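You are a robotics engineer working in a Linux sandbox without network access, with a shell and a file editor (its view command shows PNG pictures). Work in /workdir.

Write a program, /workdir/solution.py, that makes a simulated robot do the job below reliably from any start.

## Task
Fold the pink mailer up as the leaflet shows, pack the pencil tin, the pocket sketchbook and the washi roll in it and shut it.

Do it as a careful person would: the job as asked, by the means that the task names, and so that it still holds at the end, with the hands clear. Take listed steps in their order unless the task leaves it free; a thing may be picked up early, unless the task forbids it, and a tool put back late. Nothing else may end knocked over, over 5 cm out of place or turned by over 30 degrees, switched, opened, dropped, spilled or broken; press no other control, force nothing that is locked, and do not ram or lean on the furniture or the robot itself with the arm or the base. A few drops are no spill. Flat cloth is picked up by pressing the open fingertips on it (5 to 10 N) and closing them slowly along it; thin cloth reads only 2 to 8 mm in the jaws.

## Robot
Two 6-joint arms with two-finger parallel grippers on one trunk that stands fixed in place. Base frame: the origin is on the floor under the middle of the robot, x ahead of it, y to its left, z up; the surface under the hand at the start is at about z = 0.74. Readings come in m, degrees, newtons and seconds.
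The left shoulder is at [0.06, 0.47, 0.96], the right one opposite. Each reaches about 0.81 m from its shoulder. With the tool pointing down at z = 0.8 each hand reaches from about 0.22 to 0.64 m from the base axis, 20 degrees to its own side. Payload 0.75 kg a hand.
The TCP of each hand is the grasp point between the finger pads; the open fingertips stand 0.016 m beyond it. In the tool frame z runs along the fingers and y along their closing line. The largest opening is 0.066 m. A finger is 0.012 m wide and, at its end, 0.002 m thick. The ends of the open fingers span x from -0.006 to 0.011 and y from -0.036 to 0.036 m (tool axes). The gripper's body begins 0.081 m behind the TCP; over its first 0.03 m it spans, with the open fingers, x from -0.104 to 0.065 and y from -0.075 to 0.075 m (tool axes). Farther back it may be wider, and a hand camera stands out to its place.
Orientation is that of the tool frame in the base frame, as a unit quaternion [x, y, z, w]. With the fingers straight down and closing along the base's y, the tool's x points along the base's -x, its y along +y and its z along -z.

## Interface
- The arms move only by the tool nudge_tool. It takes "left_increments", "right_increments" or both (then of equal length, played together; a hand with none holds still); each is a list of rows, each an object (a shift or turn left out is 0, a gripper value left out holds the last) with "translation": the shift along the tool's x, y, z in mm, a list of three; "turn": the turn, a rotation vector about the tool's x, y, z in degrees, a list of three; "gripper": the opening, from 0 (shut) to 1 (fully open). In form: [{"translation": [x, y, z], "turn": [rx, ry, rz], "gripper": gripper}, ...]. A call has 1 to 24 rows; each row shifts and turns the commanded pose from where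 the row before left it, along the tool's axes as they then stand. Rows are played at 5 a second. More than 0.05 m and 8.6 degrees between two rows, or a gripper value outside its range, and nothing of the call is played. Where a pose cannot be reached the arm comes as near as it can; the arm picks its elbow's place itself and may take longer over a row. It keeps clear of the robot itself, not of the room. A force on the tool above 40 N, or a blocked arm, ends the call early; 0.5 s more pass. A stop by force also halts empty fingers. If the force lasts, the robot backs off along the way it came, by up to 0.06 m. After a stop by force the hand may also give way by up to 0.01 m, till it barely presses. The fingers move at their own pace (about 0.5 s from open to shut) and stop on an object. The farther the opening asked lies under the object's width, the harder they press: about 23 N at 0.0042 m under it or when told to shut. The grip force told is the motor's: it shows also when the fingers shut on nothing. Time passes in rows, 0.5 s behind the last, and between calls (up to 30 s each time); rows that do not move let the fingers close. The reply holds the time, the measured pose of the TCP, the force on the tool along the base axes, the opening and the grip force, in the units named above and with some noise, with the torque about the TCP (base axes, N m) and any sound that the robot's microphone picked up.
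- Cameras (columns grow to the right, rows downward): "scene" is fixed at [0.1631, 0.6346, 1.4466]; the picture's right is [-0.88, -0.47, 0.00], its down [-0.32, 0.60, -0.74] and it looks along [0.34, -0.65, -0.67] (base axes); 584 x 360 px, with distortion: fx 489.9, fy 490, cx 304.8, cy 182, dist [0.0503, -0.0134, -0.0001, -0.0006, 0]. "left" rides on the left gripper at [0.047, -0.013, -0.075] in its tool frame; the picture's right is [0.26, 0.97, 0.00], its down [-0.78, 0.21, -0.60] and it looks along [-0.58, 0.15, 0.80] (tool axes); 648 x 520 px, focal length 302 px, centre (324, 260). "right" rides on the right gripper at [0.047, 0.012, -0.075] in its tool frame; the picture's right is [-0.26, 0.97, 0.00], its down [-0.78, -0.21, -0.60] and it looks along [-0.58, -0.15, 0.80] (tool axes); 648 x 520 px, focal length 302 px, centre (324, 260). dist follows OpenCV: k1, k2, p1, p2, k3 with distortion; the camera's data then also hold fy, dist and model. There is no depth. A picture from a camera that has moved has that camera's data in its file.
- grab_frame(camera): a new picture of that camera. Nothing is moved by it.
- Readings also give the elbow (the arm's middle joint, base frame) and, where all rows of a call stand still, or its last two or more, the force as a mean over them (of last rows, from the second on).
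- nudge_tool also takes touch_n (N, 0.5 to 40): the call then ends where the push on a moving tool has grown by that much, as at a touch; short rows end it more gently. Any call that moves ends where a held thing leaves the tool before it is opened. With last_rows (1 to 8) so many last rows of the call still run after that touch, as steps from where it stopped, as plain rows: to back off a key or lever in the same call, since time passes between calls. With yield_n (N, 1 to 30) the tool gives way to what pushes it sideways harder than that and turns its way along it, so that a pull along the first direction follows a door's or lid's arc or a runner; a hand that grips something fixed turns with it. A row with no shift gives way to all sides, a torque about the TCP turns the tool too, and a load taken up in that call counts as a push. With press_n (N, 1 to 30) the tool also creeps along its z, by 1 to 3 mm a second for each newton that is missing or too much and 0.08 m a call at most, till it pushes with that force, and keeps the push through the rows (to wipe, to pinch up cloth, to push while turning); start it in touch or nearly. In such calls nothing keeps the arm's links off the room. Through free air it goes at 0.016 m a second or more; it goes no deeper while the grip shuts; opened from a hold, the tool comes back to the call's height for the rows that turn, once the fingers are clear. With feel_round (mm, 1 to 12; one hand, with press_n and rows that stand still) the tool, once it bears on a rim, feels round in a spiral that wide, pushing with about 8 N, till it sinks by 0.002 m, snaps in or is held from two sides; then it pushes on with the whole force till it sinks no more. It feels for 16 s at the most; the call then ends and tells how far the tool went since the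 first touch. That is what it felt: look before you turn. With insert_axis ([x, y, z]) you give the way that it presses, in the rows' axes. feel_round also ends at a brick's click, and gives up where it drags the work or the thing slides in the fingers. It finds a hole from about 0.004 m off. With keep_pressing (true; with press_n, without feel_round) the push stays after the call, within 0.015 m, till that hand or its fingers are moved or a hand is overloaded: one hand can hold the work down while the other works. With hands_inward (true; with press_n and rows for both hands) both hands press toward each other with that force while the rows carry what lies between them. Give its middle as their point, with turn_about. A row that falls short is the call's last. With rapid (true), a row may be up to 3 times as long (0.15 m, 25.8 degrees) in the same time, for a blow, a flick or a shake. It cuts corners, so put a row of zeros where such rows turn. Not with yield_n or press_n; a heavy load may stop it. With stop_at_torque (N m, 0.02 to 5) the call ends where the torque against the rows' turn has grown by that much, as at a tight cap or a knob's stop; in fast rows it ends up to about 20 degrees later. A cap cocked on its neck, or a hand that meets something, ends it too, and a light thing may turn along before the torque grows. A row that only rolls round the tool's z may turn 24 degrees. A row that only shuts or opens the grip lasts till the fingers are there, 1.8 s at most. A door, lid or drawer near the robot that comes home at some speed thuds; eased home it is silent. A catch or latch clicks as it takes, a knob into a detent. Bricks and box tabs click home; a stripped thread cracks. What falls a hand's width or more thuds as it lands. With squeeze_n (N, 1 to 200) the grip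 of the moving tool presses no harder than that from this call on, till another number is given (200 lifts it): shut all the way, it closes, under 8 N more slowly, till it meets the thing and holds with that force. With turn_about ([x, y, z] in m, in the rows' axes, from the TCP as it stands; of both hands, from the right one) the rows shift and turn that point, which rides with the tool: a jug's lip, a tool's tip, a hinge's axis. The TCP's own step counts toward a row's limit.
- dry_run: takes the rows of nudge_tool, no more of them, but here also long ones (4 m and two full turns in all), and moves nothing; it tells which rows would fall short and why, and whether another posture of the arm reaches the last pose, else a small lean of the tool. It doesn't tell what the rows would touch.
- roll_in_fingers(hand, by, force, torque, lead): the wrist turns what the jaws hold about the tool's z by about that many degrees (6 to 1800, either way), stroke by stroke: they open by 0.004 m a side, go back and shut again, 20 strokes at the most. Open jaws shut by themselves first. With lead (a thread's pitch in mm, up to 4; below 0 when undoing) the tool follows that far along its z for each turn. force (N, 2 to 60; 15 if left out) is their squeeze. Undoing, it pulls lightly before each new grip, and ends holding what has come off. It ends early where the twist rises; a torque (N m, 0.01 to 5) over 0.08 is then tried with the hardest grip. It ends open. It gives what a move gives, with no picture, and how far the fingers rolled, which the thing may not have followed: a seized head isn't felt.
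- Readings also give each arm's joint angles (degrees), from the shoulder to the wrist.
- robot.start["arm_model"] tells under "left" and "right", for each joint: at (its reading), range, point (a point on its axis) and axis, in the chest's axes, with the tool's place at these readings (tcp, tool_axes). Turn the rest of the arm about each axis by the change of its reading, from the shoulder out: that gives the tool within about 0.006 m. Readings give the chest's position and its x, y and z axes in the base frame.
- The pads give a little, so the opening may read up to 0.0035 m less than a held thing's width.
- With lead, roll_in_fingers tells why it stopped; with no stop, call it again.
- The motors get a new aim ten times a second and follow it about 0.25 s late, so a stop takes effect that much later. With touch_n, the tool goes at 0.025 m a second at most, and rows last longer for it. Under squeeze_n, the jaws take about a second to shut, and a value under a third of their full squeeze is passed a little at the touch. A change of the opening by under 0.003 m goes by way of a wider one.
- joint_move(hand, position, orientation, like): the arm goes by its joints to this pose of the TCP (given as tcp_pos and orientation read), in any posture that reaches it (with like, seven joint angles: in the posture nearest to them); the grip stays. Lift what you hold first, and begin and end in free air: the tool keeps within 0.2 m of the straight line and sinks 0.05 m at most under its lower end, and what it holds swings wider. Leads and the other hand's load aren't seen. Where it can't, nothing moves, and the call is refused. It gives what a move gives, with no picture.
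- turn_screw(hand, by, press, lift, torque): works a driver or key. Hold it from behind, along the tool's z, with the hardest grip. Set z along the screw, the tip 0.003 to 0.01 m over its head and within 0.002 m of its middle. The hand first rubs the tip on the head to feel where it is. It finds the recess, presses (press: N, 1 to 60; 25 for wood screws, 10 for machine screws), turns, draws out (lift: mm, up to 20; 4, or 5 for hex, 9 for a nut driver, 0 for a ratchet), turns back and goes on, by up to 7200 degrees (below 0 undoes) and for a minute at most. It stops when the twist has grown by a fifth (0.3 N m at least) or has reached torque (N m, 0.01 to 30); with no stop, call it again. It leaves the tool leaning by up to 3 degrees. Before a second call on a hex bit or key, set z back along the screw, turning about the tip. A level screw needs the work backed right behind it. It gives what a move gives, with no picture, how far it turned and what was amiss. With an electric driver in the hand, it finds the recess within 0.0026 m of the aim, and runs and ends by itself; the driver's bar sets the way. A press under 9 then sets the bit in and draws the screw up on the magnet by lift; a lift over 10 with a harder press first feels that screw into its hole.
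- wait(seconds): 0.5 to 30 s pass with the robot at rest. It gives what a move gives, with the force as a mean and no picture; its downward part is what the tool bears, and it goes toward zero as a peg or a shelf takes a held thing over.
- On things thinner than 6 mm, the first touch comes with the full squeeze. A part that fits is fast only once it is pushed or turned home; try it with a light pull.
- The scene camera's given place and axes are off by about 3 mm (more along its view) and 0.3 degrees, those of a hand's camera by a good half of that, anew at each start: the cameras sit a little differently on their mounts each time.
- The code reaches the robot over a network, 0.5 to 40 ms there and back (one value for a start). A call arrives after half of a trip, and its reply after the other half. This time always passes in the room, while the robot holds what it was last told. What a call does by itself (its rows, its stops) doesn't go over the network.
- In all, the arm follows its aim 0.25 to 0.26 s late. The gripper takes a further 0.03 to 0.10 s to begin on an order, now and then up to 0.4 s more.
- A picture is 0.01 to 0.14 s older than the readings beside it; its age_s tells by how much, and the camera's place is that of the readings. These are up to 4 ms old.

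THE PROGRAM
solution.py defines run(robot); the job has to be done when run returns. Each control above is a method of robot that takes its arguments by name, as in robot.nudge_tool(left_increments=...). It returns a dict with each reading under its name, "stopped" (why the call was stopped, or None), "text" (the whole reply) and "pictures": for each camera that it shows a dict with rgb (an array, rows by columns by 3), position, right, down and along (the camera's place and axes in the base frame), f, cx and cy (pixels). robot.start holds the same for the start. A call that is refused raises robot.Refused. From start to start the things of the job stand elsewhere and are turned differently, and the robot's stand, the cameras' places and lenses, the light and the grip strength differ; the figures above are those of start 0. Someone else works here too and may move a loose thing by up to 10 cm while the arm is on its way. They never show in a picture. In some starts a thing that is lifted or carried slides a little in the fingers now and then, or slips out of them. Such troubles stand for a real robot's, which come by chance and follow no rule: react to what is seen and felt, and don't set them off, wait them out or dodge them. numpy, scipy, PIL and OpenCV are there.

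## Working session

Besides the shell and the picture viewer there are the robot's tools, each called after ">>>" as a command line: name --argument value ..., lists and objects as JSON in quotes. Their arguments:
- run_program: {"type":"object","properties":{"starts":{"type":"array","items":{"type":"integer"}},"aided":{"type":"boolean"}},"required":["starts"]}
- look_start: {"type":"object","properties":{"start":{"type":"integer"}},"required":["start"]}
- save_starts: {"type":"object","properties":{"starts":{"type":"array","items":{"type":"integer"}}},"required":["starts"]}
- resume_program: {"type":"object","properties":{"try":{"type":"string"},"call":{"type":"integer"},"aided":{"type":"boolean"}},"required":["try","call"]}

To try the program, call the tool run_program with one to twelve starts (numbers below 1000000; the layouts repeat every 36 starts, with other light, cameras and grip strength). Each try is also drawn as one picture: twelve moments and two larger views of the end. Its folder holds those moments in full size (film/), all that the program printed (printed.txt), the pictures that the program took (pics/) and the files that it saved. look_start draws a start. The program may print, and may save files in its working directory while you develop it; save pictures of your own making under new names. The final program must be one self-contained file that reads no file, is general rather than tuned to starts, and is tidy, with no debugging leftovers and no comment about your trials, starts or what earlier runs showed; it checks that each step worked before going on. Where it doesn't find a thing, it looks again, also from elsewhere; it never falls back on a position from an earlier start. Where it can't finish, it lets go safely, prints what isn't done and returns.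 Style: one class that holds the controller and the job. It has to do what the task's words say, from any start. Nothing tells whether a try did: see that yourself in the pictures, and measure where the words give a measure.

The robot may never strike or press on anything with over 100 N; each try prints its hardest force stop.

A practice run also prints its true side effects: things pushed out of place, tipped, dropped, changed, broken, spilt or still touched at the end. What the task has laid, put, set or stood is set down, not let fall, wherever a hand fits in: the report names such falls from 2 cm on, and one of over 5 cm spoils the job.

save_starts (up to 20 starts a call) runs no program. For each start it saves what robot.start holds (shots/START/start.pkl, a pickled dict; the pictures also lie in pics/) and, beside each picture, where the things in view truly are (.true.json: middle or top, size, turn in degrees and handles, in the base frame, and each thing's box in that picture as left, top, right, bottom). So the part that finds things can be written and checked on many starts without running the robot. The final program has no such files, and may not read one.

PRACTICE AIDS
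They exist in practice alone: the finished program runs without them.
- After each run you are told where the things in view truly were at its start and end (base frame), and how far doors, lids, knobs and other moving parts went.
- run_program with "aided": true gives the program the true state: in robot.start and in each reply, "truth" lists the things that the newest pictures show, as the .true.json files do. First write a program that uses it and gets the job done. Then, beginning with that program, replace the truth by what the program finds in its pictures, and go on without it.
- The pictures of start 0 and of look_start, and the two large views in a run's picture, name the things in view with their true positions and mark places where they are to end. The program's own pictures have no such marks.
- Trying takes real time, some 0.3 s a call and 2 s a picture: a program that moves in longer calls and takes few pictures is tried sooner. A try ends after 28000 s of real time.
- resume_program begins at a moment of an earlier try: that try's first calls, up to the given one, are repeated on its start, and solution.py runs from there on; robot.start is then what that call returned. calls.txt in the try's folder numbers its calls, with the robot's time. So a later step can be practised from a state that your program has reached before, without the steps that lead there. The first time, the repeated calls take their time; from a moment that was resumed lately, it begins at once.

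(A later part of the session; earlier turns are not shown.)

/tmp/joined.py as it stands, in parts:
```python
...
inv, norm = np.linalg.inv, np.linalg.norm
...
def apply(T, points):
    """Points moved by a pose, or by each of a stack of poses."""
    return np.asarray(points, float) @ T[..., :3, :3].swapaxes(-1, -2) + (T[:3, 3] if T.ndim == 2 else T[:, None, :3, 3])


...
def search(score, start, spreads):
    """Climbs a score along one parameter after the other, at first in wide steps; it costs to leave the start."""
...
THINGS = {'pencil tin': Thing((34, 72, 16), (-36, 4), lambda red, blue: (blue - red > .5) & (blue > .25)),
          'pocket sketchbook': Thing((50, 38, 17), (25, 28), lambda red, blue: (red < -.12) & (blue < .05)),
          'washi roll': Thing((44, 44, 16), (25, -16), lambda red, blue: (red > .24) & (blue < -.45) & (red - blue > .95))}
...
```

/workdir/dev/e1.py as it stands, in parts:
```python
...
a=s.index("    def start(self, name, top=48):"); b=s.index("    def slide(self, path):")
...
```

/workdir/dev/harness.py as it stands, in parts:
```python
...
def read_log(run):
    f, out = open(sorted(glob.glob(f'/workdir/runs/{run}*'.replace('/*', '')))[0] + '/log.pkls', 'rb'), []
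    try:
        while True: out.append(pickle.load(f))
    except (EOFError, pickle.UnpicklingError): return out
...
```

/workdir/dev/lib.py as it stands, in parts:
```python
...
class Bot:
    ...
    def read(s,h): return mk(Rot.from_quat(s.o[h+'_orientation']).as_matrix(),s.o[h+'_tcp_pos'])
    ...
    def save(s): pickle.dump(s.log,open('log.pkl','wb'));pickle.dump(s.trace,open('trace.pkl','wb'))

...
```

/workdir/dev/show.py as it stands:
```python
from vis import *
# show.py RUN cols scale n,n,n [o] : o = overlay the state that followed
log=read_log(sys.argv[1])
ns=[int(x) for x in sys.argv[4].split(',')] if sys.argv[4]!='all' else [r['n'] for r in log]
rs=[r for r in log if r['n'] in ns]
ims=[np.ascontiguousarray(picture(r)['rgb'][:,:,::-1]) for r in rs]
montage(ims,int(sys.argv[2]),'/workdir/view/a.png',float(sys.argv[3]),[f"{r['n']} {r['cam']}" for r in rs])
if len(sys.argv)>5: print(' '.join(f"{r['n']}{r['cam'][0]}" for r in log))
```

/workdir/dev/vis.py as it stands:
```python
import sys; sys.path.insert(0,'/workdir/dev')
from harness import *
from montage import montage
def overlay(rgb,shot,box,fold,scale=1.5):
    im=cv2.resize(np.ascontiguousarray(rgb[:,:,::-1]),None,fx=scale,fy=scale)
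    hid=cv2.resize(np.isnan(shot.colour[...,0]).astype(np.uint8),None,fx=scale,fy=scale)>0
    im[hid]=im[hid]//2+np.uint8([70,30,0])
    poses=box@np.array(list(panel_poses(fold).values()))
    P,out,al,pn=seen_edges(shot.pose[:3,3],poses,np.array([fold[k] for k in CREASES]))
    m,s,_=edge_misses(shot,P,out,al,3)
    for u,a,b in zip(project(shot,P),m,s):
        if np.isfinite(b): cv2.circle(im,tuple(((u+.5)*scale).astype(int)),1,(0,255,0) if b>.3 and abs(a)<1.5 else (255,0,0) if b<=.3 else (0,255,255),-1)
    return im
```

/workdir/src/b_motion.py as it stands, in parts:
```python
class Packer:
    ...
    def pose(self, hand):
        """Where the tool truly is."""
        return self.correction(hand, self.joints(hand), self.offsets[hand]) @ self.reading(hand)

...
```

View /workdir/view/a.png

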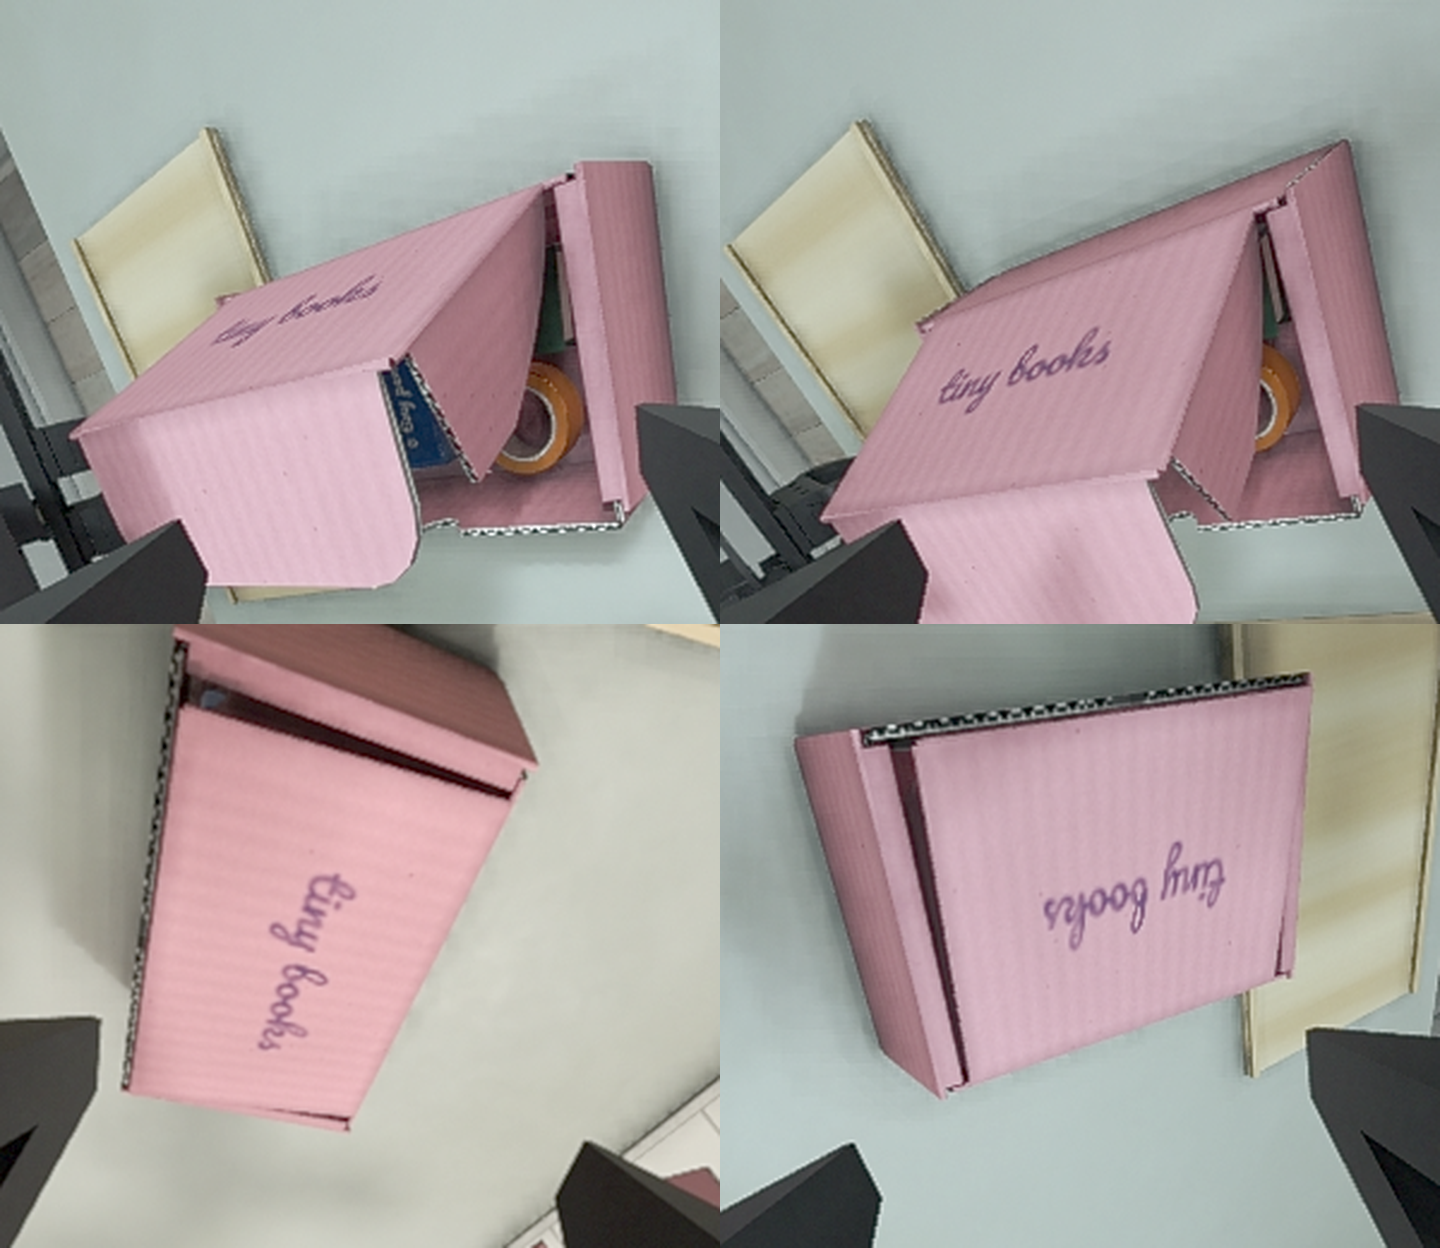

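```bash
cd /workdir/dev; python - <<'E'
from harness import *
import re
for d in sorted(glob.glob('../runs/125_start*')+glob.glob('../runs/124_start*')):
    t=open(d+'/out.txt',errors='ignore').read()
    m=re.search(r'(\d+) MARK STAGE fold the lid',t)
    if not m: continue
    s=pickle.load(open(f'{d}/state{m[1]}.pkl','rb'))
    print(d[8:], *[ (apply(inv(s['box']),p.pose[:3,3])[:2]-THINGS[k].spot) for k,p in s['places'].items()], '| g', *re.findall(r'gripped \S+ (\[.*?\])',t)[-3:], '| p', *re.findall(r' put \S+ (\[.*?\])',t)[-3:])
E
cat ../src/b_motion.py
```

```text
124_start21 [ 1.5 -4.5] [-2.4 -3. ] [ 0.7 -0.8] | g [2.4 0.2 0.5] [ 2.4  1.7 -0. ] [ 0.7 -2.7 -2.4] | p [ 0.6 -4.2  1.6] [-0.4 -1.3 -0.3] [1.3 0.3 2.4]
124_start23 [-0.7 -5.8] [-0.5  2. ] [-0.3  0.2] | g [-2.  -1.1 -0.9] [-0.1  0.9 -0.1] [-0.8 -0.  -1.6] | p [-1.6 -1.2 -0.5] [1.9 0.7 4.8] [-0.1 -1.1 -0.6]
124_start24 [-0.3 -3.9] [ 0.2 -0.2] [-0.4  2.2] | g [-1.1  0.2 -0.7] [0.8 1.9 1.1] [-2.1  1.1  0.3] | p [-1.1 -0.4 -0.5] [-0.1  0.1 -0.4] [-0.6  0.1 -0.8]
124_start25 [1.8 2.1] [-1.4 -2.3] [0.8 5.3] | g [-0.3 -1.5 -2.4] [-1.6 -3.2 -1.9] [-0.8  0.1 -1.2] | p [ 0.2 -1.3 -1. ] [-0.4 -0.3 -1.4] [1.9 2.6 1. ]
124_start26 [ 2.6 -4.7] [ 2.2 -6.2] [ 1.1 -3.4] | g [2.2 1.3 2. ] [0.6 2.8 1.7] [-1.2 -3.  -2.9] | p [-0.4 -1.8 -0.5] [ 0.6 -1.2  0.3] [-0.9  0.3  0.5]
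124_start27 [6.  0.1] [1.3 2. ] [0.5 0.5] | g [1.6 1.6 0.8] [ 1.9  0.8 -0.7] [-0.9 -3.2 -3.7] | p [ 1.5 -0.1 -1.4] [-0.5  0.7 -0.7] [ 0.9 -0.4 -0.6]
124_start30 [0.4 0.6] [-1.8 -1.8] [ 0.4 -0.3] | g [-0.8 -0.7 -2.1] [ 0.4 -2.  -1.2] [-1.8 -0.7 -2.2] | p [-1.  -0.7 -0.1] [ 0.1 -0.1 -0.2] [1.1 1.4 0.1]
124_start32 [ 0.4 -2. ] [-0.8 -3.8] [-1.1 -3.2] | g [-0.2 -0.2  0.4] [ 1.9 -1.  -2.1] [ 0.  -1.3 -0.2] | p [-0.3 -2.2  0.3] [-0.6 -1.1 -0.5] [-1.1  0.4 -0.8]
124_start35 [-1.4  1. ] [ 0.2 -4.2] [-4.3 -0.9] | g [-1.1 -2.6 -0.1] [-0.8 -2.1 -2.2] [-1.  -2.2 -2.1] | p [-1.2 -1.5 -0.9] [ 1.4 -1.1 -1.3] [-1.1 -0.9 -1.5]
125_start36 [ 1.6 -0. ] [-0.8 -5.1] [-2.7 -6.9] | g [-1.5  2.   2.1] [ 1.2 -1.8 -1.4] [-1.  -2.3 -3.1] | p [ 0.7 -1.1  1.8] [ 0.  -0.3 -0.2] [-1.7 -0.2 -0.2]
125_start37 [-2.4 -4.8] [-1.7  1.1] [0.5 5.8] | g [1.7 1.5 0.4] [3.4 0.8 0.3] [0.5 2.  0.1] | p [-3.  -4.  -3.5] [-1.7 -1.1 -0.7] [0.4 0.6 4.9]
125_start43 [-0.4  2.4] [ 0.4 -5.9] [-2.2 -1. ] | g [ 1.1  1.  -0.3] [-0.6 -2.  -1.2] [-1.6 -1.  -0.9] | p [-1.  -0.6 -0.6] [ 0.6 -1.  -1. ] [-0.8  0.2 -0.7]
125_start48 [0.1 0.9] [-4.1 -2.9] [-2.8 -4.1] | g [-1.8 -0.5 -0.7] [ 0.5 -0.8 -0.5] [-0.1 -1.3 -1. ] | p [-0.8 -1.5 -0.4] [-0.9 -0.6  0.2] [ 0.2 -1.9 -0. ]
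125_start50 [0.3 0.7] [-0.1 -1.2] [0.4 0.6] | g [ 0.4 -0.3 -1. ] [-1.  -0.3 -0.9] [ 0.8 -1.9 -1.5] | p [-1.3  1.8  1.1] [-0.7 -0.8  0.2] [ 0.2 -0.   0.2]
125_start51 [ 2.3 -2.1] [-1.5 -1.8] [0.4 0.2] | g [-0.7  2.1  0.1] [1.8 1.2 1.4] [0.7 1.6 0. ] | p [-0.4 -2.3 -4. ] [-0.6 -0.7 -0.5] [ 0.4 -0.3 -1.8]
125_start58 [ 0.3 -1.8] [ -6.5 -17.9] [-2.8 -1.7] | g [ 0.7  0.6 -0.7] [-0.8 -0.1 -0.4] [ 3.1  1.1 -1.4] | p [ 0.8 -1.4  0.5] [ 0.1 -1.6  3.7] [-0.3 -1.1 -0.9]
125_start60 [-3.8 -4. ] [-5.3 -5.6] [-4.7 -0.8] | g [-1.2 -0.7 -0.5] [-0.4  1.6  1.6] [-0.7 -1.1 -0.4] | p [-1.2 -1.2 -0.5] [-1.6 -0.4 -0.1] [-3.1 -1.  -1.6]
125_start65 [1.  1.7] [ 0.  -0.1] [-1.2  0.1] | g [ 0.1 -0.8  0.2] [ 0.2 -1.1 -1. ] [-1.5 -0.7 -2.5] | p [-0.3 -0.6  0.8] [ 0.1 -1.   0.5] [-0.8 -0.2  0.4]
125_start67 [ 0.1 -0.7] [ 1.4 -4.4] [-1.9 -0.8] | g [-0.4 -0.9 -2.3] [-0.6 -1.3 -0.3] [-1.  -0.4  1.1] | p [ 0.4 -1.9  3. ] [ 2.6 -1.2  4.2] [-1.1  1.2 -1.1]
125_start69 [-1.1 -5.8] [-4.1 -2.7] [-3.5  0.7] | g [1.1 1.7 2. ] [-0.3  1.5  1.4] [-0.4 -0.1 -0. ] | p [-1.2 -2.8  0.5] [0.9 0.1 0.1] [-0.3  2.   0.6]
125_start70 [ 0.5 -7.6] [-0.1 -4.6] [-0.  -5.7] | g [1.9 0.9 0.5] [-0.  -1.2  0.2] [ 0.9  2.2 -0.5] | p [-0.4 -3.1 -1.4] [ 0.5 -1.5 -0.7] [ 0.3 -1.5 -1.5]
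class Packer:
    """Controller and job."""

    def __init__(self, robot):
        self.robot, self.now = robot, robot.start
        self.offsets = {h: np.zeros(6) for h in HANDS}
        self.mount = {camera: np.eye(4) for camera in CAMERAS}
        self.table_colour = {camera: np.array([5.2, 0, -.09]) for camera in CAMERAS}
        self.box = np.eye(4)
        self.fold = dict.fromkeys(CREASES, 0.)
        self.ahead, self.front, self.rear = X, -np.inf, np.inf
        self.tray, self.places, self.packed, self.latched, self.slips = None, {}, [], [], []
        self.holding = self.way_out = self.carrying = None
        self.clicks, self.cut_short = 0, set()
        self.commanded, self.goal, self.force, self.going, self.bias, self.trim, self.learning = ({} for _ in range(7))
        self.gap = dict.fromkeys(HANDS, OPEN)
        self.nips = {(name, hand): np.array([6.5 if name == 'right inner wall' else 4, 2.2])  # the outer finger: off the edge, dip
                     for name in EDGES for hand in HANDS}
        self.take_readings(*HANDS)

    # ------------------------------------------------------------ moving

    def joints(self, hand):
        return np.delete(np.array(self.now[f'{hand}_joint angles'], float), 2)

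    def reading(self, hand):
        return frame(Rotation.from_quat(self.now[f'{hand}_orientation']).as_matrix(), np.array(self.now[f'{hand}_tcp_pos']) * 1000)

    def correction(self, hand, q, offsets):
        return forward(hand, q + offsets) @ inv(forward(hand, q))

    def pose(self, hand):
        """Where the tool truly is."""
        return self.correction(hand, self.joints(hand), self.offsets[hand]) @ self.reading(hand)

    def opening(self, hand):
        return max(0., self.now[f'{hand}_finger_gap'] * 1000)

    def here(self, hand):
        return Way(inv(self.box) @ self.goal[hand], self.gap[hand], self.box[:3, :3].T @ self.force[hand], {})

    def miss(self, hand):
        """From the fingertips' goal to where they are, in the box frame."""
        return self.box[:3, :3].T @ (apply(self.pose(hand), TIP) - apply(self.goal[hand], TIP))

    def take_readings(self, *hands):
        """At the start and after a stop the arms are commanded so that they stay where they are."""
        for hand in hands:
            q = inverse(hand, self.reading(hand))
            self.commanded[hand], self.goal[hand] = forward(hand, q - .87 * sag(hand, q)), self.pose(hand)
            self.force[hand], self.learning[hand] = np.zeros(3), .5
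            self.going[hand], self.bias[hand], self.trim[hand] = np.zeros((3, 6))

    def command(self, hand, T, force):
        """The pose to ask for so that the soft joints bring the tool to T, pushing with that force."""
        q = inverse(hand, T)
        self.going[hand] = np.clip(self.going[hand] + (q - inverse(hand, self.goal[hand])) / .12, -1, 1)
        self.goal[hand], self.force[hand] = T, force
        asked = (q - self.offsets[hand] - sag(hand, q) + self.bias[hand] + self.trim[hand]
                 + DEAD_BAND * self.going[hand] + tip_jacobian(hand, q).T @ force / STIFFNESS)
        return forward(hand, np.clip(asked, LIMITS[0] + .4, LIMITS[1] - .4))

    def recover(self, hand):
        """If a hand in free air is far from its goal, the command was cut short: goes on from where the hand is."""
        lost = norm(self.miss(hand)) > 9 or apart(self.pose(hand), self.goal[hand])[1] > 2.5
        if lost:
            self.say('RECOVER', hand, self.miss(hand), apart(self.pose(hand), self.goal[hand])[1])
            self.goal[hand] = self.pose(hand)
            self.commanded[hand] = self.command(hand, self.goal[hand], np.zeros(3))
        return lost

    def rows(self, hand, ways, speed):
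        """The rows that lead through waypoints, each with the number of the waypoint that it leads to."""
        rows = []
        for number, w in enumerate(ways):
            A, B, gap = self.goal[hand], self.box @ w.pose, self.gap[hand]
            start, end = self.force[hand], self.box[:3, :3] @ w.force
            far, turn = apart(A, B)
            swing = np.abs(inverse(hand, B) - inverse(hand, A)).max()
            n = int(np.ceil(max(far / speed * 5, turn / 7, swing / 10, .01)))
            for t in np.arange(1, n + 1) / n:
                last, asked = self.commanded[hand], self.command(hand, between(A, B, t), start + (end - start) * t)
                cuts = int(max(np.array(apart(last, asked)) / [49, 8.5])) + 1
                step = inv(last) @ between(last, asked, 1 / cuts)
                for _ in range(cuts):
                    shift = self.commanded[hand][:3, :3].T @ (asked[:3, 3] - last[:3, 3]) / cuts
                    self.commanded[hand] = self.commanded[hand] @ frame(step[:3, :3], shift)
                    wanted = gap + (w.gap - gap) * t
                    if abs(wanted - self.gap[hand]) > 3.1 or t == 1 and w.gap in (0, OPEN):
                        self.gap[hand] = wanted
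                    rows.append(({'translation': shift.tolist(), 'turn': rotvec(step[:3, :3]).tolist(),
                                  'gripper': float(np.clip(self.gap[hand] / OPEN, 0, 1))}, number))
        return rows

    def move(self, hand, ways, speed=120., rest=0, **options):
        """Plays waypoints, and then so many rows that stand still."""
        rows = self.rows(hand, ways, speed) + [({}, len(ways) - 1)] * rest
        for first in range(0, len(rows), 24):
            self.now = self.robot.nudge_tool(**{f'{hand}_increments': [row for row, _ in rows[first:first + 24]]}, **options)
            self.clicks += 'heard: click' in self.now['text']
            if self.now['stopped']:
                self.take_readings(*HANDS)
                row = re.search(r'row (\d+).*left the tool', self.now['stopped'])
                if self.carrying or not row:
                    raise Halt(self.now['stopped'])
                return self.move(hand, ways[rows[min(first + int(row[1]), len(rows)) - 1][1]:], speed, rest, **options)
            if 'out of reach' in self.now['text']:
                self.cut_short.add(hand)
                raise Halt(f'the {hand} arm fell short')

    def remedy(self, hand, miss):
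        """The small turns of the first three joints that take the fingertips back by miss."""
        J = np.radians(tip_jacobian(hand, inverse(hand, self.goal[hand]))) * (np.arange(6) < 3)
        return np.linalg.solve(J.T @ J + np.eye(6), J.T @ self.box[:3, :3] @ -miss)

    def settle(self, hand, within=1.2, tries=3, weights=(1, 1, 1)):
        """Takes out the error that the joints' friction leaves."""
        for _ in range(tries):
            miss = self.miss(hand) * weights
            if norm(miss) < within:
                return
            turns = self.remedy(hand, miss)
            turns *= np.abs(turns) > .06
            self.trim[hand] = np.clip(self.trim[hand] + .7 * turns, -.7, .7)
            self.going[hand] = np.where(turns, np.sign(turns), self.going[hand])
            self.move(hand, [self.here(hand)])

    # ------------------------------------------------------------ planning

    def reach(self, hand, poses, gap):
        """How far each of a stack of poses keeps from the joints' limits, the robot itself, the leaflet and the table."""
        q = inverse(hand, self.box @ poses)
        room = np.minimum(q - LIMITS[0], LIMITS[1] - q).min(1)
        able = room > -25
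        points = apply(self.box @ poses[able], thinned(hand_points(np.eye(4), gap), 12))
        room[able] = np.min([room[able], (points[..., ::2] - PLATFORM).max(2).min(1) - 14, self.from_leaflet(points).min(1),
                             norm(points[..., :2] - SHOULDER[hand][:2], axis=2).min(1) - 110,
                             hand_points(poses[able], gap, BODY)[..., 2].min(1) - 8], 0)
        return room

    def from_leaflet(self, points):
        """How far points keep from where the leaflet may stand: anywhere behind the blank's first place, up to the tray."""
        height = points[..., 2] - TABLE
        room = np.maximum(self.rear + .3 * height - points @ self.ahead, height - 275)
        return np.maximum(room, 65 - beyond(self.tray, points - 50 * np.cross(Z, self.ahead))) if self.tray else room

    def things(self):
        """Points of the tray and of what lies outside the box, in the box frame."""
        places = [self.tray] + [place for name, place in self.places.items() if name not in (*self.packed, self.carrying)]
        return apply(inv(self.box), np.concatenate([np.zeros((0, 3))] + [outline_points(place) for place in places if place]))

    def arm_points(self, hand, w):
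        """Points of the hand and of its forearm, with a margin."""
        elbow, wrist = apply(inv(self.box), chain(hand, inverse(hand, self.box @ w.pose))[1][2:4])
        return np.r_[hand_points(w.pose, w.gap), widened(np.linspace(wrist, elbow, 12), 38)]

    def obstacles(self):
        return np.r_[card_shell(self.fold), self.things()]

    def clearance(self, hand, ways, touched=(), floor=-np.inf):
        """The least room along a stroke; the fingers may meet the panels that they work on."""
        ways = [w for w, last in zip(ways, [None] + ways) if not last or apart(w.pose, last.pose)[0] > 2]
        poses, gap = np.array([w.pose for w in ways]), max(w.gap for w in ways)
        room = self.reach(hand, poses, gap).min()
        if room <= floor or np.abs(np.diff(inverse(hand, self.box @ poses), axis=0)).max(initial=0) > 100:
            return -np.inf
        room = min(room, hand_distance(poses, gap, self.things()).min())
        if self.holding == OTHER[hand] and room > floor:
            room = min(room, hand_distance(poses, gap, self.arm_points(self.holding, self.here(self.holding))).min() - 4)
        for w in ways[::-1]:
            if room > floor:
                fold = {**self.fold, **w.fold}
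                room = min(room, hand_distance(w.pose, w.gap, card_points(fold), BODY) - 5,
                           hand_distance(w.pose, w.gap, card_points(fold, tuple(touched)), FINGERS) + 2)
        return room

    def ranked(self, hand, strokes, touched=(), enough=10.):
        """Strokes with their room, the roomiest first; among those with enough, the earlier one."""
        rated, floor = [], -8.
        for stroke in strokes:
            room = min(enough, self.clearance(hand, stroke, touched, floor))
            if room > floor:
                rated.append((room, stroke))
                floor = max(floor, room - 6)
        return sorted(rated, key=lambda pair: -pair[0])

    def roomiest(self, hand, strokes, touched):
        rated = self.ranked(hand, strokes, touched)
        if not rated:
            raise Halt(f'the {touched[0]} is out of reach')
        self.say('room', hand, touched[0], rated[0][0])
        return rated[0][1]

    def holds(self, hand, spots):
        """Poses for pressing on the card with shut fingers, the liked ones first, and the room that each has by itself."""
        turns = [aim(pointing(90 + 90 * SIDE[hand] + turn, tilt), spin(Z, roll) @ X) for tilt, turn, roll in itertools.product(
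            (24, 32, 16, 40, 8, 48), (0, 15, -15, 30, -30, 50, -50, 75, -75), range(0, 360, 30))]
        poses = np.array([way([*spot, CARD][:3] + R @ (np.clip(R[2] * 10, -1, 1) * [5, 2.5, 0]), R).pose for spot in spots for R in turns])
        room = 3 * (LIMITS[1, 1] - 3 - inverse(hand, self.box @ poses)[:, 1])
        for moved in poses, poses @ frame(p=-70 * Z):
            room[room > -8] = np.minimum(room[room > -8], self.reach(hand, moved[room > -8], 0))
        return poses[room > -8], room[room > -8]

    def best_hold(self, poses, room, cloud, enough=10.):
        """The first of these poses with enough room from the cloud, else the roomiest."""
        room, level = np.minimum(room, enough), apply(poses, TIP[None])[:, 0, 2].min(initial=99) + 8
        cloud, shell = [points[points[:, 2] > level] for points in (cloud, card_shell(self.fold))]
        for cell in 40, 16:
            room[room > -8] = np.minimum(room[room > -8], hand_distance(poses[room > -8], 0, thinned(cloud, cell)))
        best, fine = (-8., None), thinned(cloud, 5)
        for i in np.argsort(-room, kind='stable'):
            if room[i] <= best[0]:
                break
            w = Way(poses[i], 0., np.zeros(3), {})
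            approach = np.array([drawn_back(w, far).pose for far in (15, 30, 45, 60, 75)])
            free = min(room[i], hand_distance(w.pose, 0, fine), hand_distance(approach, 0, shell).min())
            best = max(best, (free, w), key=lambda pair: pair[0])
        return best

    def route(self, hand, contacts, others, avoid):
        """The roomiest smooth run of poses in which shut fingertips stand on the card, one for each (panel, point, fold)."""
        runs, costs, last = np.zeros((1, 0, 4, 4)), np.zeros(1), None
        for i, (name, point, fold) in enumerate(contacts):
            fold = {**self.fold, **fold}
            T = panel_poses(fold)[name]
            poses = against(name, T, point, 16)
            room = np.minimum(self.reach(hand, poses, 0), 3 * (apply(poses, SKIN[::30])[..., 2].min(1) - 2))
            if i < len(contacts) * .6:
                room = np.minimum(room, self.reach(hand, frame(p=-8 * (i == 0) * T[:3, 2]) @ poses @ frame(p=-35 * Z), 0) + 2)
            for cloud, parts, margin in ((others, slice(None), 0), (card_points(fold), BODY, 5), (card_points(fold, (name,)), FINGERS, -2)):
                poses, room = poses[room > -6], room[room > -6]
                room = np.minimum(room, hand_distance(poses, 0, cloud, parts) - margin)
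            if not len(poses):
                raise Halt(f'the {name} is out of reach')
            q = inverse(hand, self.box @ poses)
            steps = costs + (((q[:, None] - (q[:, None] if last is None else last)) / [10, 10, 10, 25, 15, 25]) ** 2).sum(2)
            runs = np.concatenate([runs[steps.argmin(1)], poses[:, None]], 1)
            costs, last = steps.min(1) + 8 * np.exp(-room / 4) - 2 * poses[:, :3, 2] @ T[:3, 2], q
            costs += np.maximum(0, 8 - hand_distance(poses, 0, avoid)) * (1 if i < len(contacts) * .6 else .2)
        return runs[costs.argmin()]

    def plan(self, hand, strokes, spots, touched=()):
        """The best pair of a stroke for one hand and a hold for the other; without spots, that one stays as it is."""
        if not spots:
            return self.roomiest(hand, strokes, touched), None
        self.let_go()
        best, holds = (-8., None, None), self.holds(OTHER[hand], spots)
        for room, stroke in self.ranked(hand, strokes, touched, 5.)[:12]:
            if room <= best[0] + 1:
                break
            swept = thinned(np.concatenate([self.arm_points(hand, w) for w in stroke]), 12)
            cloud = np.concatenate([widened(swept, 8), self.obstacles()] + [card_points({**self.fold, **w.fold}) for w in stroke])
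            free, hold = self.best_hold(*holds, cloud, room)
            if free > best[0]:
                best = free, stroke, hold
        if best[1] is None:
            raise Halt('no room for the hands')
        self.say('plan', hand, round(best[0], 1), 'hold', apply(best[2].pose, TIP), best[2].pose[:3, 2] * 100)
        return best[1:]

    def parked(self, hand):
        return Way(inv(self.box) @ frame(aim(-Z, Y), [330, -330 * SIDE[hand], 1020]), self.gap[hand], np.zeros(3), {})

    def travel(self, hand, to):
        """Goes by the joints to a waypoint in free air, round the card and the other hand."""
        def leg(a, b):
            qa, qb = inverse(hand, self.box @ a.pose), inverse(hand, self.box @ b.pose)
            n = int(max(np.abs(qb - qa).max() / 9.5, *(np.array(apart(a.pose, b.pose)) / [32, 6.6]))) + 1
            return [Way(inv(self.box) @ forward(hand, qa + (qb - qa) * t), a.gap + (b.gap - a.gap) * t, np.zeros(3), {})
                    for t in np.arange(1, n + 1) / n]

        def room(path):
            poses, gap = np.array([w.pose for w in path]), max(w.gap for w in path)
            return min(self.reach(hand, poses, gap).min() + 12, hand_distance(poses, gap, cloud).min(), hand_points(poses, gap)[..., 2].min() - 10)

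        if hand in self.cut_short:
            self.cut_short.remove(hand)
            self.recover(hand)
        start = self.here(hand)
        cloud = np.r_[self.obstacles(), self.arm_points(OTHER[hand], self.here(OTHER[hand]))]
        if self.carrying:
            cloud = thinned(widened(cloud, 22), 9)
        outward = unit(self.box[:3, :3].T @ (SHOULDER[hand] - self.box[:3, 3]) * [1, 1, 0])
        lifts = [[]] + [[Z * up + outward * out] for up, out in ((60, 10), (120, 40), (60, 90), (170, 90))]
        needed = min(14, room([start, to]) - 1)
        best = -np.inf, None
        for via, a, b in sorted(itertools.product(([], [self.parked(hand)]), lifts, lifts),
                                key=lambda r: 250 * len(r[0]) + sum(map(norm, r[1] + r[2]))):
            stops = [start] + [shifted(start, s) for s in a] + via + [shifted(to, s) for s in b] + [to]
            path = sum(map(leg, stops[:-1], stops[1:]), [])
            best = max(best, (room(path), path), key=lambda pair: pair[0])
            if best[0] >= needed:
                break
        self.say('travel', hand, round(best[0]), round(needed), len(best[1]))
        self.trim[hand] = np.zeros(6)
        self.move(hand, best[1], 200, rest=1)
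        if self.recover(hand):
            self.move(hand, [to], rest=1)
        self.bias[hand] += self.learning[hand] * self.remedy(hand, np.clip(self.miss(hand), -7, 7))
        self.learning[hand] = max(.15, self.learning[hand] * .7)

    def make_way(self, hand, ways):
        """Parks the other hand if it is free and in the way of these waypoints."""
        other = OTHER[hand]
        swept = np.concatenate([self.arm_points(hand, w) for w in ways])
        if other != self.holding and hand_distance(self.here(other).pose, self.gap[other], swept) < 39:
            self.travel(other, self.parked(other))

    def back_off(self):
        """Lets go of the card and takes both hands away from it."""
        self.carrying = None
        self.let_go()
        for hand in HANDS:
            w = self.here(hand)
            if hand_distance(w.pose, w.gap, self.obstacles()) < 12 or apply(w.pose, TIP)[2] < 40:
                w = shifted(w, 0)._replace(gap=min(OPEN, self.opening(hand) + 14))
                self.move(hand, [w], rest=2, squeeze_n=200)
                self.move(hand, [drawn_back(w, 70)], 50)

    # ------------------------------------------------------------ holding the card down

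    def bear_down(self, hand, w, force, limit=33.):
        """Presses with that force, or less where the joints' friction would take the reading over the limit; gives the force."""
        self.move(hand, [shifted(w, 0), w._replace(force=-8 * Z)], 30, rest=1)
        force = min(force, 8 + limit - norm(self.now[f'{hand}_force']))
        self.move(hand, [w._replace(force=-force * Z)])
        return force

    def hold(self, hand, w, force=14.):
        self.travel(hand, drawn_back(w, 75))
        for _ in range(3):
            self.move(hand, [drawn_back(w, 10)])
            self.settle(hand, 2, 2, (1, 1, 0))
            self.bear_down(hand, w, force)
            if self.miss(hand)[2] > -7:
                self.holding = hand
                return
            self.say('SLIPPED', self.miss(hand))
            w = shifted(w, -2.5 * np.sign(self.miss(hand)[0]) * X)
            self.move(hand, [shifted(w, self.miss(hand) * [1, 1, 0] + 12 * Z)], 50)
        raise Halt(f'the {hand} hand finds no hold')

    def let_go(self):
        hand, ways = self.holding, self.way_out
        self.holding = self.way_out = None
        if ways:
            self.move(hand, ways[:1], 50, rest=2)
            self.move(hand, ways[1:], 70)
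        elif hand:
            self.goal[hand] = self.pose(hand)
            w = self.here(hand)
            self.move(hand, [shifted(w, Z * 2), shifted(w, Z * 10)], 30)
            self.move(hand, [drawn_back(w, 75)])
```

```bash
cd /workdir; ./o 125_start69 522 554 | cut -c1-150; grep -a "wing pressed" runs/12[45]_start*/out.txt | cut -c1-120 | awk '{print $1,$4,$5,$6,$7,$8}' | paste - - ; cd dev; python - <<'E'
from harness import *
import re
from PIL import Image
d='../runs/125_start58'
t=open(d+'/out.txt',errors='ignore').read()
print(*[l for l in t.split('\n') if re.search('find|pack|again|gripp| put',l)],sep='\n')
n=int(re.search(r'(\d+) MARK STAGE fold the lid',t)[1])
rs=[r for r in read_log('125_start58/') if r['cam']=='left' and r['n']<=n][-3:]
ims=[cv2.imdecode(r['pic']['rgb'],1) for r in rs]
Image.fromarray(np.hstack(ims)).save('../view/a.png')
E
```

```text
522 . l 6 F [-3.7 1.7 2.2] ask [0. 0. 0.] tip [-50.6 92.4 92.8] miss [1.4 -1. 1.8] gap 59.3 bias [0. 0.1 -0.2]
523 . l 5 F [-4. 1.5 3.1] ask [0. 0. 0.] tip [-49.5 94.4 91.2] miss [2.5 0.9 0.2] gap 1.8 bias [0. 0.1 -0.2]
523 lid held 1.8 [2.5 0.9 0.2]
523 room right tuck flap 7.2
523 travel right 23 14 20
524 . r 24 F [-6.6 -1.6 0.5] ask [0. 0. 0.] tip [100.4 147.2 204.5] miss [-11.8 -35.7 48.4] gap 47.9 bias [-0.2 -0.2 0. ]
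525 . r 5 F [-5.2 -1.5 1.1] ask [0. 0. 0.] tip [112.4 181. 158.6] miss [0.3 -2. 2.5] gap 44.0 bias [-0.2 -0.2 0. ]
526 . r 2 F [-7. -3.1 2.2] ask [0. 0. 0.] tip [76.1 167.4 146.7] miss [0.5 -2.4 0.1] gap 44.0 bias [-0.3 -0.1 -0.1]
527 . r 1 F [-7.3 -3.2 1.7] ask [0. 0. 0.] tip [75. 170.1 148. ] miss [-0.5 0.3 1.5] gap 44.0 bias [-0.3 -0.1 -0.1]
528 . r 1 F [1.2 -0.5 1.5] ask [0. 0. 0.] tip [75.6 168.8 145.8] miss [0. -1. -0.7] gap 44.0 bias [-0.3 -0.1 -0.1]
529 . r 3 F [-6.7 -3.3 0.9] ask [0. 0. 0.] tip [48.5 160.3 140.3] miss [-1.5 -0.3 0.5] gap 44.0 bias [-0.3 -0.1 -0.1]
530 . r 6 F [-2.1 -1.4 1.8] ask [0. 0. 0.] tip [47.1 162.3 141.4] miss [-2.9 1.7 1.6] gap 2.3 bias [-0.3 -0.1 -0.1]
530 pinched 2.3 [-2.9 1.7 1.6]
531 . r 24 F [0.7 2.2 4.3] ask [0. 0. 0.] tip [46.7 109.5 134.4] miss [-3.3 0.5 9.5] gap 2.4 bias [-0.3 -0.1 -0.1]
532 . r 5 F [-4. -2.8 4.9] ask [0. 0. 0.] tip [47.2 107.4 126.5] miss [-2.8 -1.6 1.6] gap 2.4 bias [-0.3 -0.1 -0.1]
532 bent 2.4 [-2.8 -1.6 1.6]
533 . r 13 F [-4.3 -2. 4. ] ask [0. 0. 0.] tip [46.9 130.1 151.7] miss [-3.1 1.3 1.5] gap 2.4 bias [-0.3 -0.1 -0.1]
534 . r 3 F [-2.1 -0.4 -0.5] ask [0. 0. 0.] tip [46.9 129.6 151.2] miss [-3.1 0.8 1. ] gap 36.2 bias [-0.3 -0.1 -0.1]
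535 . r 3 F [5.7 1.8 -2.9] ask [0. 0. 0.] tip [103.5 124.8 174.7] miss [0.6 3.2 2. ] gap 36.2 bias [-0.3 -0.1 -0.1]
535 room right right lid wing -2.7
535 travel right 21 14 13
536 . r 15 F [-6. -1.4 2.1] ask [0. 0. 0.] tip [176.3 157.1 88.1] miss [-0.7 -2. 2. ] gap 43.1 bias [-0.3 -0.1 -0.1]
537 . r 2 F [1. 0.6 1.1] ask [0. 0. 0.] tip [136.7 143.7 76.1] miss [-1.3 -1.3 0.2] gap 43.1 bias [-0.3 -0. -0.1]
538 . r 1 F [-4.6 -1. 2. ] ask [0. 0. 0.] tip [139.8 145.3 75.2] miss [1.8 0.3 -0.7] gap 43.1 bias [-0.3 -0. -0.1]
539 . r 1 F [-1.6 -0.9 0.1] ask [0. 0. 0.] tip [138.5 145. 74.9] miss [0.5 -0.1 -1. ] gap 43.1 bias [-0.3 -0. -0.1]
540 . r 13 F [-5.1 -3.2 3.8] ask [0.7 0.9 -1. ] tip [30.8 95.2 106.7] miss [2.8 2. 1.7] gap 43.6 bias [-0.3 -0. -0.1]
541 . r 6 F [-3.8 -6.3 1.4] ask [0. 0. 0.] tip [21.4 103. 102.1] miss [8.4 8.1 -0.4] gap 8.2 bias [-0.3 -0. -0.1]
541 wing pressed 8.2 [8.4 8.1 -0.4]
542 . l 3 F [0.6 1.3 -0.1] ask [0. 0. 0.] tip [-52.1 98. 90. ] miss [-0.1 4.5 -1. ] gap 56.1 bias [0. 0.1 -0.2]
543 . l 11 F [4.7 -2.3 -4.2] ask [0. 0. 0.] tip [-175.1 115.5 108.2] miss [-0.9 1. 1.9] gap 56.1 bias [0. 0.1 -0.2]
543 room left left lid wing -2.7
543 travel left 20 14 3
544 . l 4 F [-6.1 0.3 1.9] ask [0. 0. 0.] tip [-178.2 158.7 89. ] miss [-1.2 -0.4 2.9] gap 46.1 bias [0. 0.1 -0.2]
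545 . l 2 F [0.2 -0.4 1.7] ask [0. 0. 0.] tip [-136.4 140.9 78.9] miss [1.6 -4.2 3. ] gap 46.1 bias [0.1 0.2 -0.3]
546 . l 1 F [-6.2 1.4 2.7] ask [0. 0. 0.] tip [-139.6 145.6 76.4] miss [-1.6 0.6 0.5] gap 46.1 bias [0.1 0.2 -0.3]
547 . l 1 F [-4.3 1.5 2.3] ask [0. 0. 0.] tip [-139. 146.9 76.4] miss [-1. 1.9 0.4] gap 46.1 bias [0.1 0.2 -0.3]
548 . l 13 F [-2.7 2.3 2.5] ask [0.7 -0.9 -1. ] tip [-25.2 96.5 102.5] miss [2.8 3.3 -2.5] gap 42.2 bias [0.1 0.2 -0.3]
549 . l 6 F [-4.9 7. 2.4] ask [0. 0. 0.] tip [-17.6 102. 99.5] miss [-4.6 7. -3.1] gap 8.3 bias [0.1 0.2 -0.3]
549 wing pressed 8.3 [-4.6 7. -3.1]
550 . r 3 F [1.6 1.7 0.2] ask [0. 0. 0.] tip [15.5 96.3 101.6] miss [-0.5 0.5 0.2] gap 24.9 bias [-0.3 -0. -0.1]
551 . r 11 F [1.9 1. -4.3] ask [0. 0. 0.] tip [143.4 106.7 132.3] miss [1.4 0.7 -0.5] gap 66.0 bias [-0.3 -0. -0.1]
552 . l 3 F [0.8 -1.5 1.8] ask [0. 0. 0.] tip [-13.5 98.2 99.4] miss [2.5 2.4 -1.9] gap 25.1 bias [0.1 0.2 -0.3]
553 . l 11 F [1.1 -0.7 -3. ] ask [0. 0. 0.] tip [-142.7 111.3 130.4] miss [-0.7 5.3 -2.5] gap 66.0 bias [0.1 0.2 -0.3]
553 travel left 37 14 9
554 . l 10 F [4.5 -1.4 -0.6] ask [0. 0. 0.] tip [-138.7 20.3 203. ] miss [-0.4 1.8 2.8] gap 66.0 bias [0.1 0.2 -0.3]
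554 travel right 36 14 9
runs/124_start21/out.txt:494 8.2 [ 8.3 7.2 -1.6]	runs/124_start21/out.txt:503 8.7 [-5.6 5.4 -2.7] RLW=172
runs/124_start23/out.txt:538 8.5 [ 5.7 4.7 -3.	runs/124_start23/out.txt:545 9.0 [-8.3 5.9 -2.6] RLW=172
runs/124_start24/out.txt:780 8.3 [ 8.6 6.9 -2.1]	runs/124_start24/out.txt:789 8.7 [-8.3 4.6 -4.5] RLW=172
runs/124_start25/out.txt:569 8.2 [ 7.8 7.5 -2.4]	runs/124_start25/out.txt:578 9.3 [-8. 6.7 -1.4] RLW=172
runs/124_start26/out.txt:704 8.6 [ 6.7 6.3 -1.8]	runs/124_start26/out.txt:713 9.2 [-7.4 7.6 -1.4] RLW=172
runs/124_start27/out.txt:536 8.2 [ 8.4 6.5 -2.8]	runs/124_start27/out.txt:545 9.3 [-8.4 7.6 -3.6] RLW=172
runs/124_start30/out.txt:525 8.6 [ 6.7 5.3 -3.5]	runs/124_start30/out.txt:532 9.5 [-6.8 3.7 -1.9] RLW=172
runs/124_start32/out.txt:577 8.9 [ 8.6 5.5 -1.7]	runs/124_start32/out.txt:585 9.2 [-8. 9.4 0.9] RLW=172
runs/124_start35/out.txt:585 8.4 [ 9.4 7.9 -2.7]	runs/124_start35/out.txt:594 9.1 [-7.1 5.6 -1.9] RLW=172
runs/125_start36/out.txt:559 8.9 [ 5.7 7. -3.5]	runs/125_start36/out.txt:567 9.5 [-9.6 7. -2.7] 
runs/125_start37/out.txt:560 8.6 [ 6.8 5. -2.	runs/125_start37/out.txt:567 9.1 [-5.2 4.8 -3.4] 
runs/125_start43/out.txt:506 8.7 [ 6.9 8.1 -2.3]	runs/125_start43/out.txt:513 9.4 [-6.6 6.7 -2.6] 
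runs/125_start48/out.txt:566 8.5 [ 7.6 7.4 -2.1]	runs/125_start48/out.txt:573 9.2 [-6.8 6. -1.5] 
runs/125_start50/out.txt:550 8.9 [ 6.4 6.5 -3.	runs/125_start50/out.txt:556 9.1 [-7.8 7.1 -2. ]
runs/125_start51/out.txt:570 8.4 [ 9.8 8.6 -3.	runs/125_start51/out.txt:577 9.4 [-7.4 5.6 -2.9] 
runs/125_start58/out.txt:536 8.4 [ 6.9 5.4 -1.7]	runs/125_start58/out.txt:545 9.0 [-9. 8.5 -2. ]
runs/125_start60/out.txt:493 8.3 [ 7.4 7.7 -2.9]	runs/125_start60/out.txt:501 9.2 [-5.2 3.8 -2.6] 
runs/125_start65/out.txt:520 8.3 [ 8.9 7.9 -1.7]	runs/125_start65/out.txt:528 9.3 [-5.6 5. -1.7] 
runs/125_start67/out.txt:562 9.0 [ 5.7 6.3 -2.3]	runs/125_start67/out.txt:568 9.1 [-8.4 6.8 -1.9] 
runs/125_start69/out.txt:541 8.2 [ 8.4 8.1 -0.4]	runs/125_start69/out.txt:549 8.3 [-4.6 7. -3.1] 
runs/125_start70/out.txt:560 7.9 [ 8.9 6.1 -2.8]	runs/125_start70/out.txt:567 9.0 [-8.2 7.9 -2.3] 
0 MARK STAGE find the mailer and the things 0s cpu1 rss107
35 find pencil tin 4.9 [461.2 117.8 746. ] (34, 72, 16)
38 find pocket sketchbook 1.7 [307.7 118.  746. ] (50, 38, 17)
41 find washi roll 2.4 [385.9 117.8 746. ] (44, 44, 16)
427 MARK STAGE pack the things 986s cpu59 rss383
427 packing place [  0. 340. -50.]
430 find pencil tin 5.5 [461.6 117.6 746. ] (34, 72, 16)
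430 pack pencil tin 4.3 [ 49.7   5.4 -86.6] [-14.7  34.2 -92.8]
433 again 4.5 [-0.2  3.   0. ]
438 gripped 33.2 [ 0.7  0.6 -0.7]
442 put 33.2 [ 0.8 -1.4  0.5]
447 find pencil tin 9.1 [342.6 -17.5 743. ] (34, 72, 16)
450 find pocket sketchbook 1.9 [307.6 118.  746. ] (50, 38, 17)
450 pack pocket sketchbook 3.7 [  8.4 -35.1 -93.3] [ 10.2  34.2 -93.4]
452 again 2.0 [ 0.2 -0.1  0. ]
457 gripped 49.8 [-0.8 -0.1 -0.4]
465 put 49.8 [ 0.1 -1.6  3.7]
470 find pocket sketchbook 11.1 [355.5 -68.5 743. ] (17, 38, 50)
472 find pocket sketchbook 11.6 [349.5 -71.8 743. ] (17, 38, 50)
475 find washi roll 2.0 [385.9 117.6 746. ] (44, 44, 16)
475 pack washi roll 6.0 [ 14.8   9.1 -98.5] [ 10.7  17.4 -97.9]
477 again 4.3 [-1.1  0.3  0. ]
481 gripped 43.3 [ 3.1  1.1 -1.4]
488 put 43.3 [-0.3 -1.1 -0.9]
493 find washi roll 3.8 [321.6 -75.1 743. ] (44, 44, 16)
```

View /workdir/view/a.png

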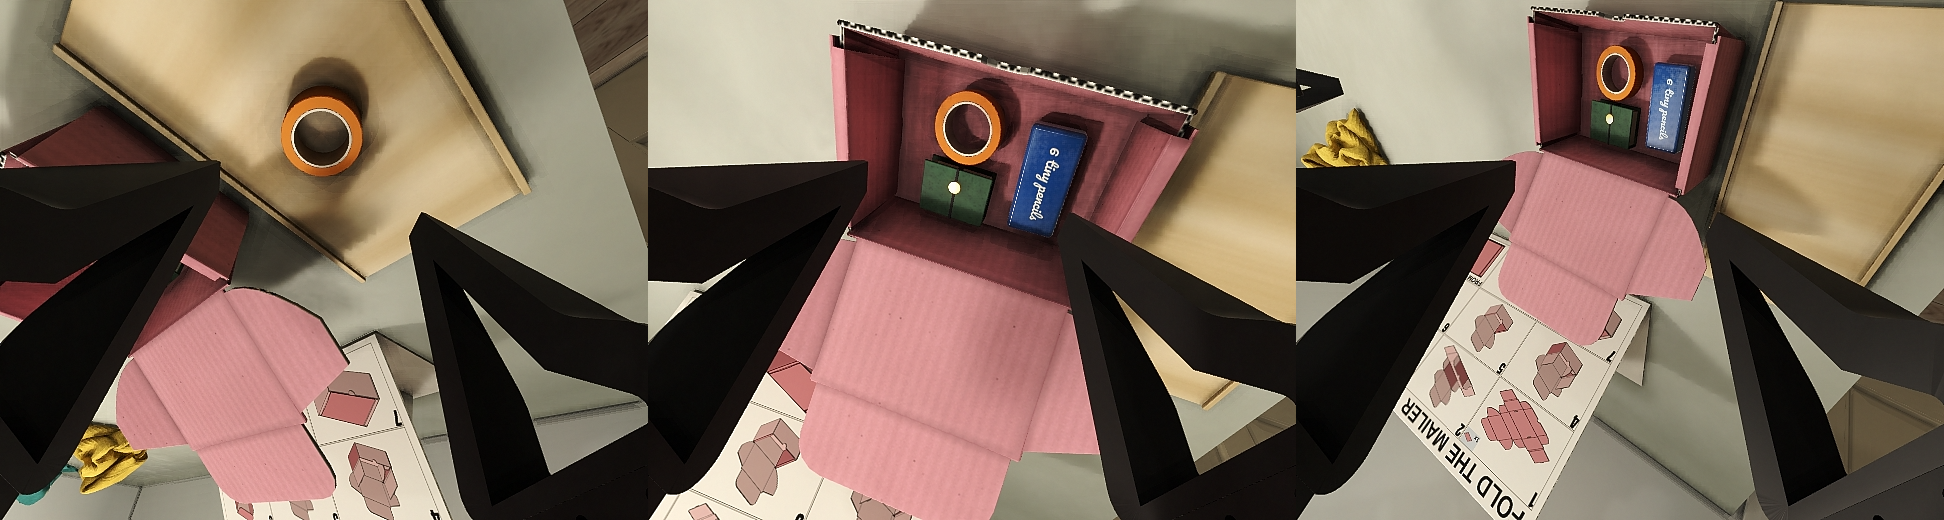

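```bash
cd /workdir/dev; python show.py 125_start69 3 1 557,558,571,572,586,588; grep -a "LOOK" ../runs/12[45]_start*/out.txt | grep -a "TF=7" | grep -a "L=-" | cut -c1-130
```

```text
../runs/124_start21/out.txt:512 LOOK 1078/1222 (341,-40,-93) d(-8,2,-1) FW=84 L=-52 TF=73 LLW=100 LWT=85(!92) LIW=93(!87) RLW=84 R
../runs/124_start23/out.txt:554 LOOK 967/1170 (341,0,-95) d(-1,1,-1) L=-52 TF=72 LLW=101 RLW=104 err -0.5 0.2 0.4
../runs/124_start24/out.txt:798 LOOK 1325/1534 (335,13,-93) d(-12,-3,-2) L=-52 TF=73 LLW=101 LWT=85(!82) LIW=93(!98) RLW=84 RWT=86
../runs/124_start25/out.txt:587 LOOK 1356/1588 (342,-1,-92) d(-3,1,-1) L=-49 TF=70 LLW=101 LWT=85(!91) LIW=93(!88) RLW=105 RWT=86(
../runs/124_start26/out.txt:722 LOOK 938/1115 (341,-10,-92) d(-2,0,-1) L=-51 TF=72 LLW=100 LWT=85(!93) LIW=93(!86) RLW=104 RWT=86(
../runs/124_start27/out.txt:554 LOOK 1081/1248 (343,8,-91) d(-2,-2,-1) L=-49 TF=73 LLW=101 LWT=85(!80) LIW=93(!99) RLW=86 RWT=86(!
../runs/124_start30/out.txt:541 LOOK 1160/1396 (343,2,-93) d(-2,0,-2) L=-51 TF=72 LLW=100 LWT=85(!89) LIW=93(!90) RLW=104 RWT=86(!
../runs/124_start32/out.txt:594 LOOK 1039/1223 (326,-46,-91) d(1,-2,0) L=-53 TF=72 LLW=101 LWT=85(!88) RLW=105 RWT=86(!80) RIW=94(
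../runs/124_start35/out.txt:603 LOOK 1272/1501 (319,2,-91) d(-2,-3,-0) L=-50 TF=72 LLW=102 RLW=104 RWT=86(!80) RIW=94(!99) err 0.5
../runs/125_start37/out.txt:576 LOOK 1172/1463 (295,-4,-90) d(2,0,-0) L=-52 TF=73 LLW=101 RLW=105
../runs/125_start43/out.txt:522 LOOK 986/1153 (336,-0,-91) d(-4,-0,-2) L=-52 TF=72 LLW=102 RLW=104
../runs/125_start48/out.txt:582 LOOK 1048/1246 (293,2,-90) d(-0,-3,-0) L=-53 TF=73 LLW=101 RLW=104
../runs/125_start50/out.txt:565 LOOK 1246/1494 (288,-1,-91) d(-2,-3,-1) L=-51 TF=73 LLW=101 RLW=84
../runs/125_start51/out.txt:586 LOOK 1075/1241 (326,-0,-91) d(-1,-2,-0) L=-53 TF=72 LLW=101 RLW=103
../runs/125_start69/out.txt:558 LOOK 919/1089 (343,7,-93) d(-9,1,-2) FW=87 L=-50 TF=72 LLW=100 RLW=84
../runs/125_start70/out.txt:576 LOOK 952/1156 (292,-48,-91) d(-3,-1,-1) L=-51 TF=72 LLW=101 RLW=105
```

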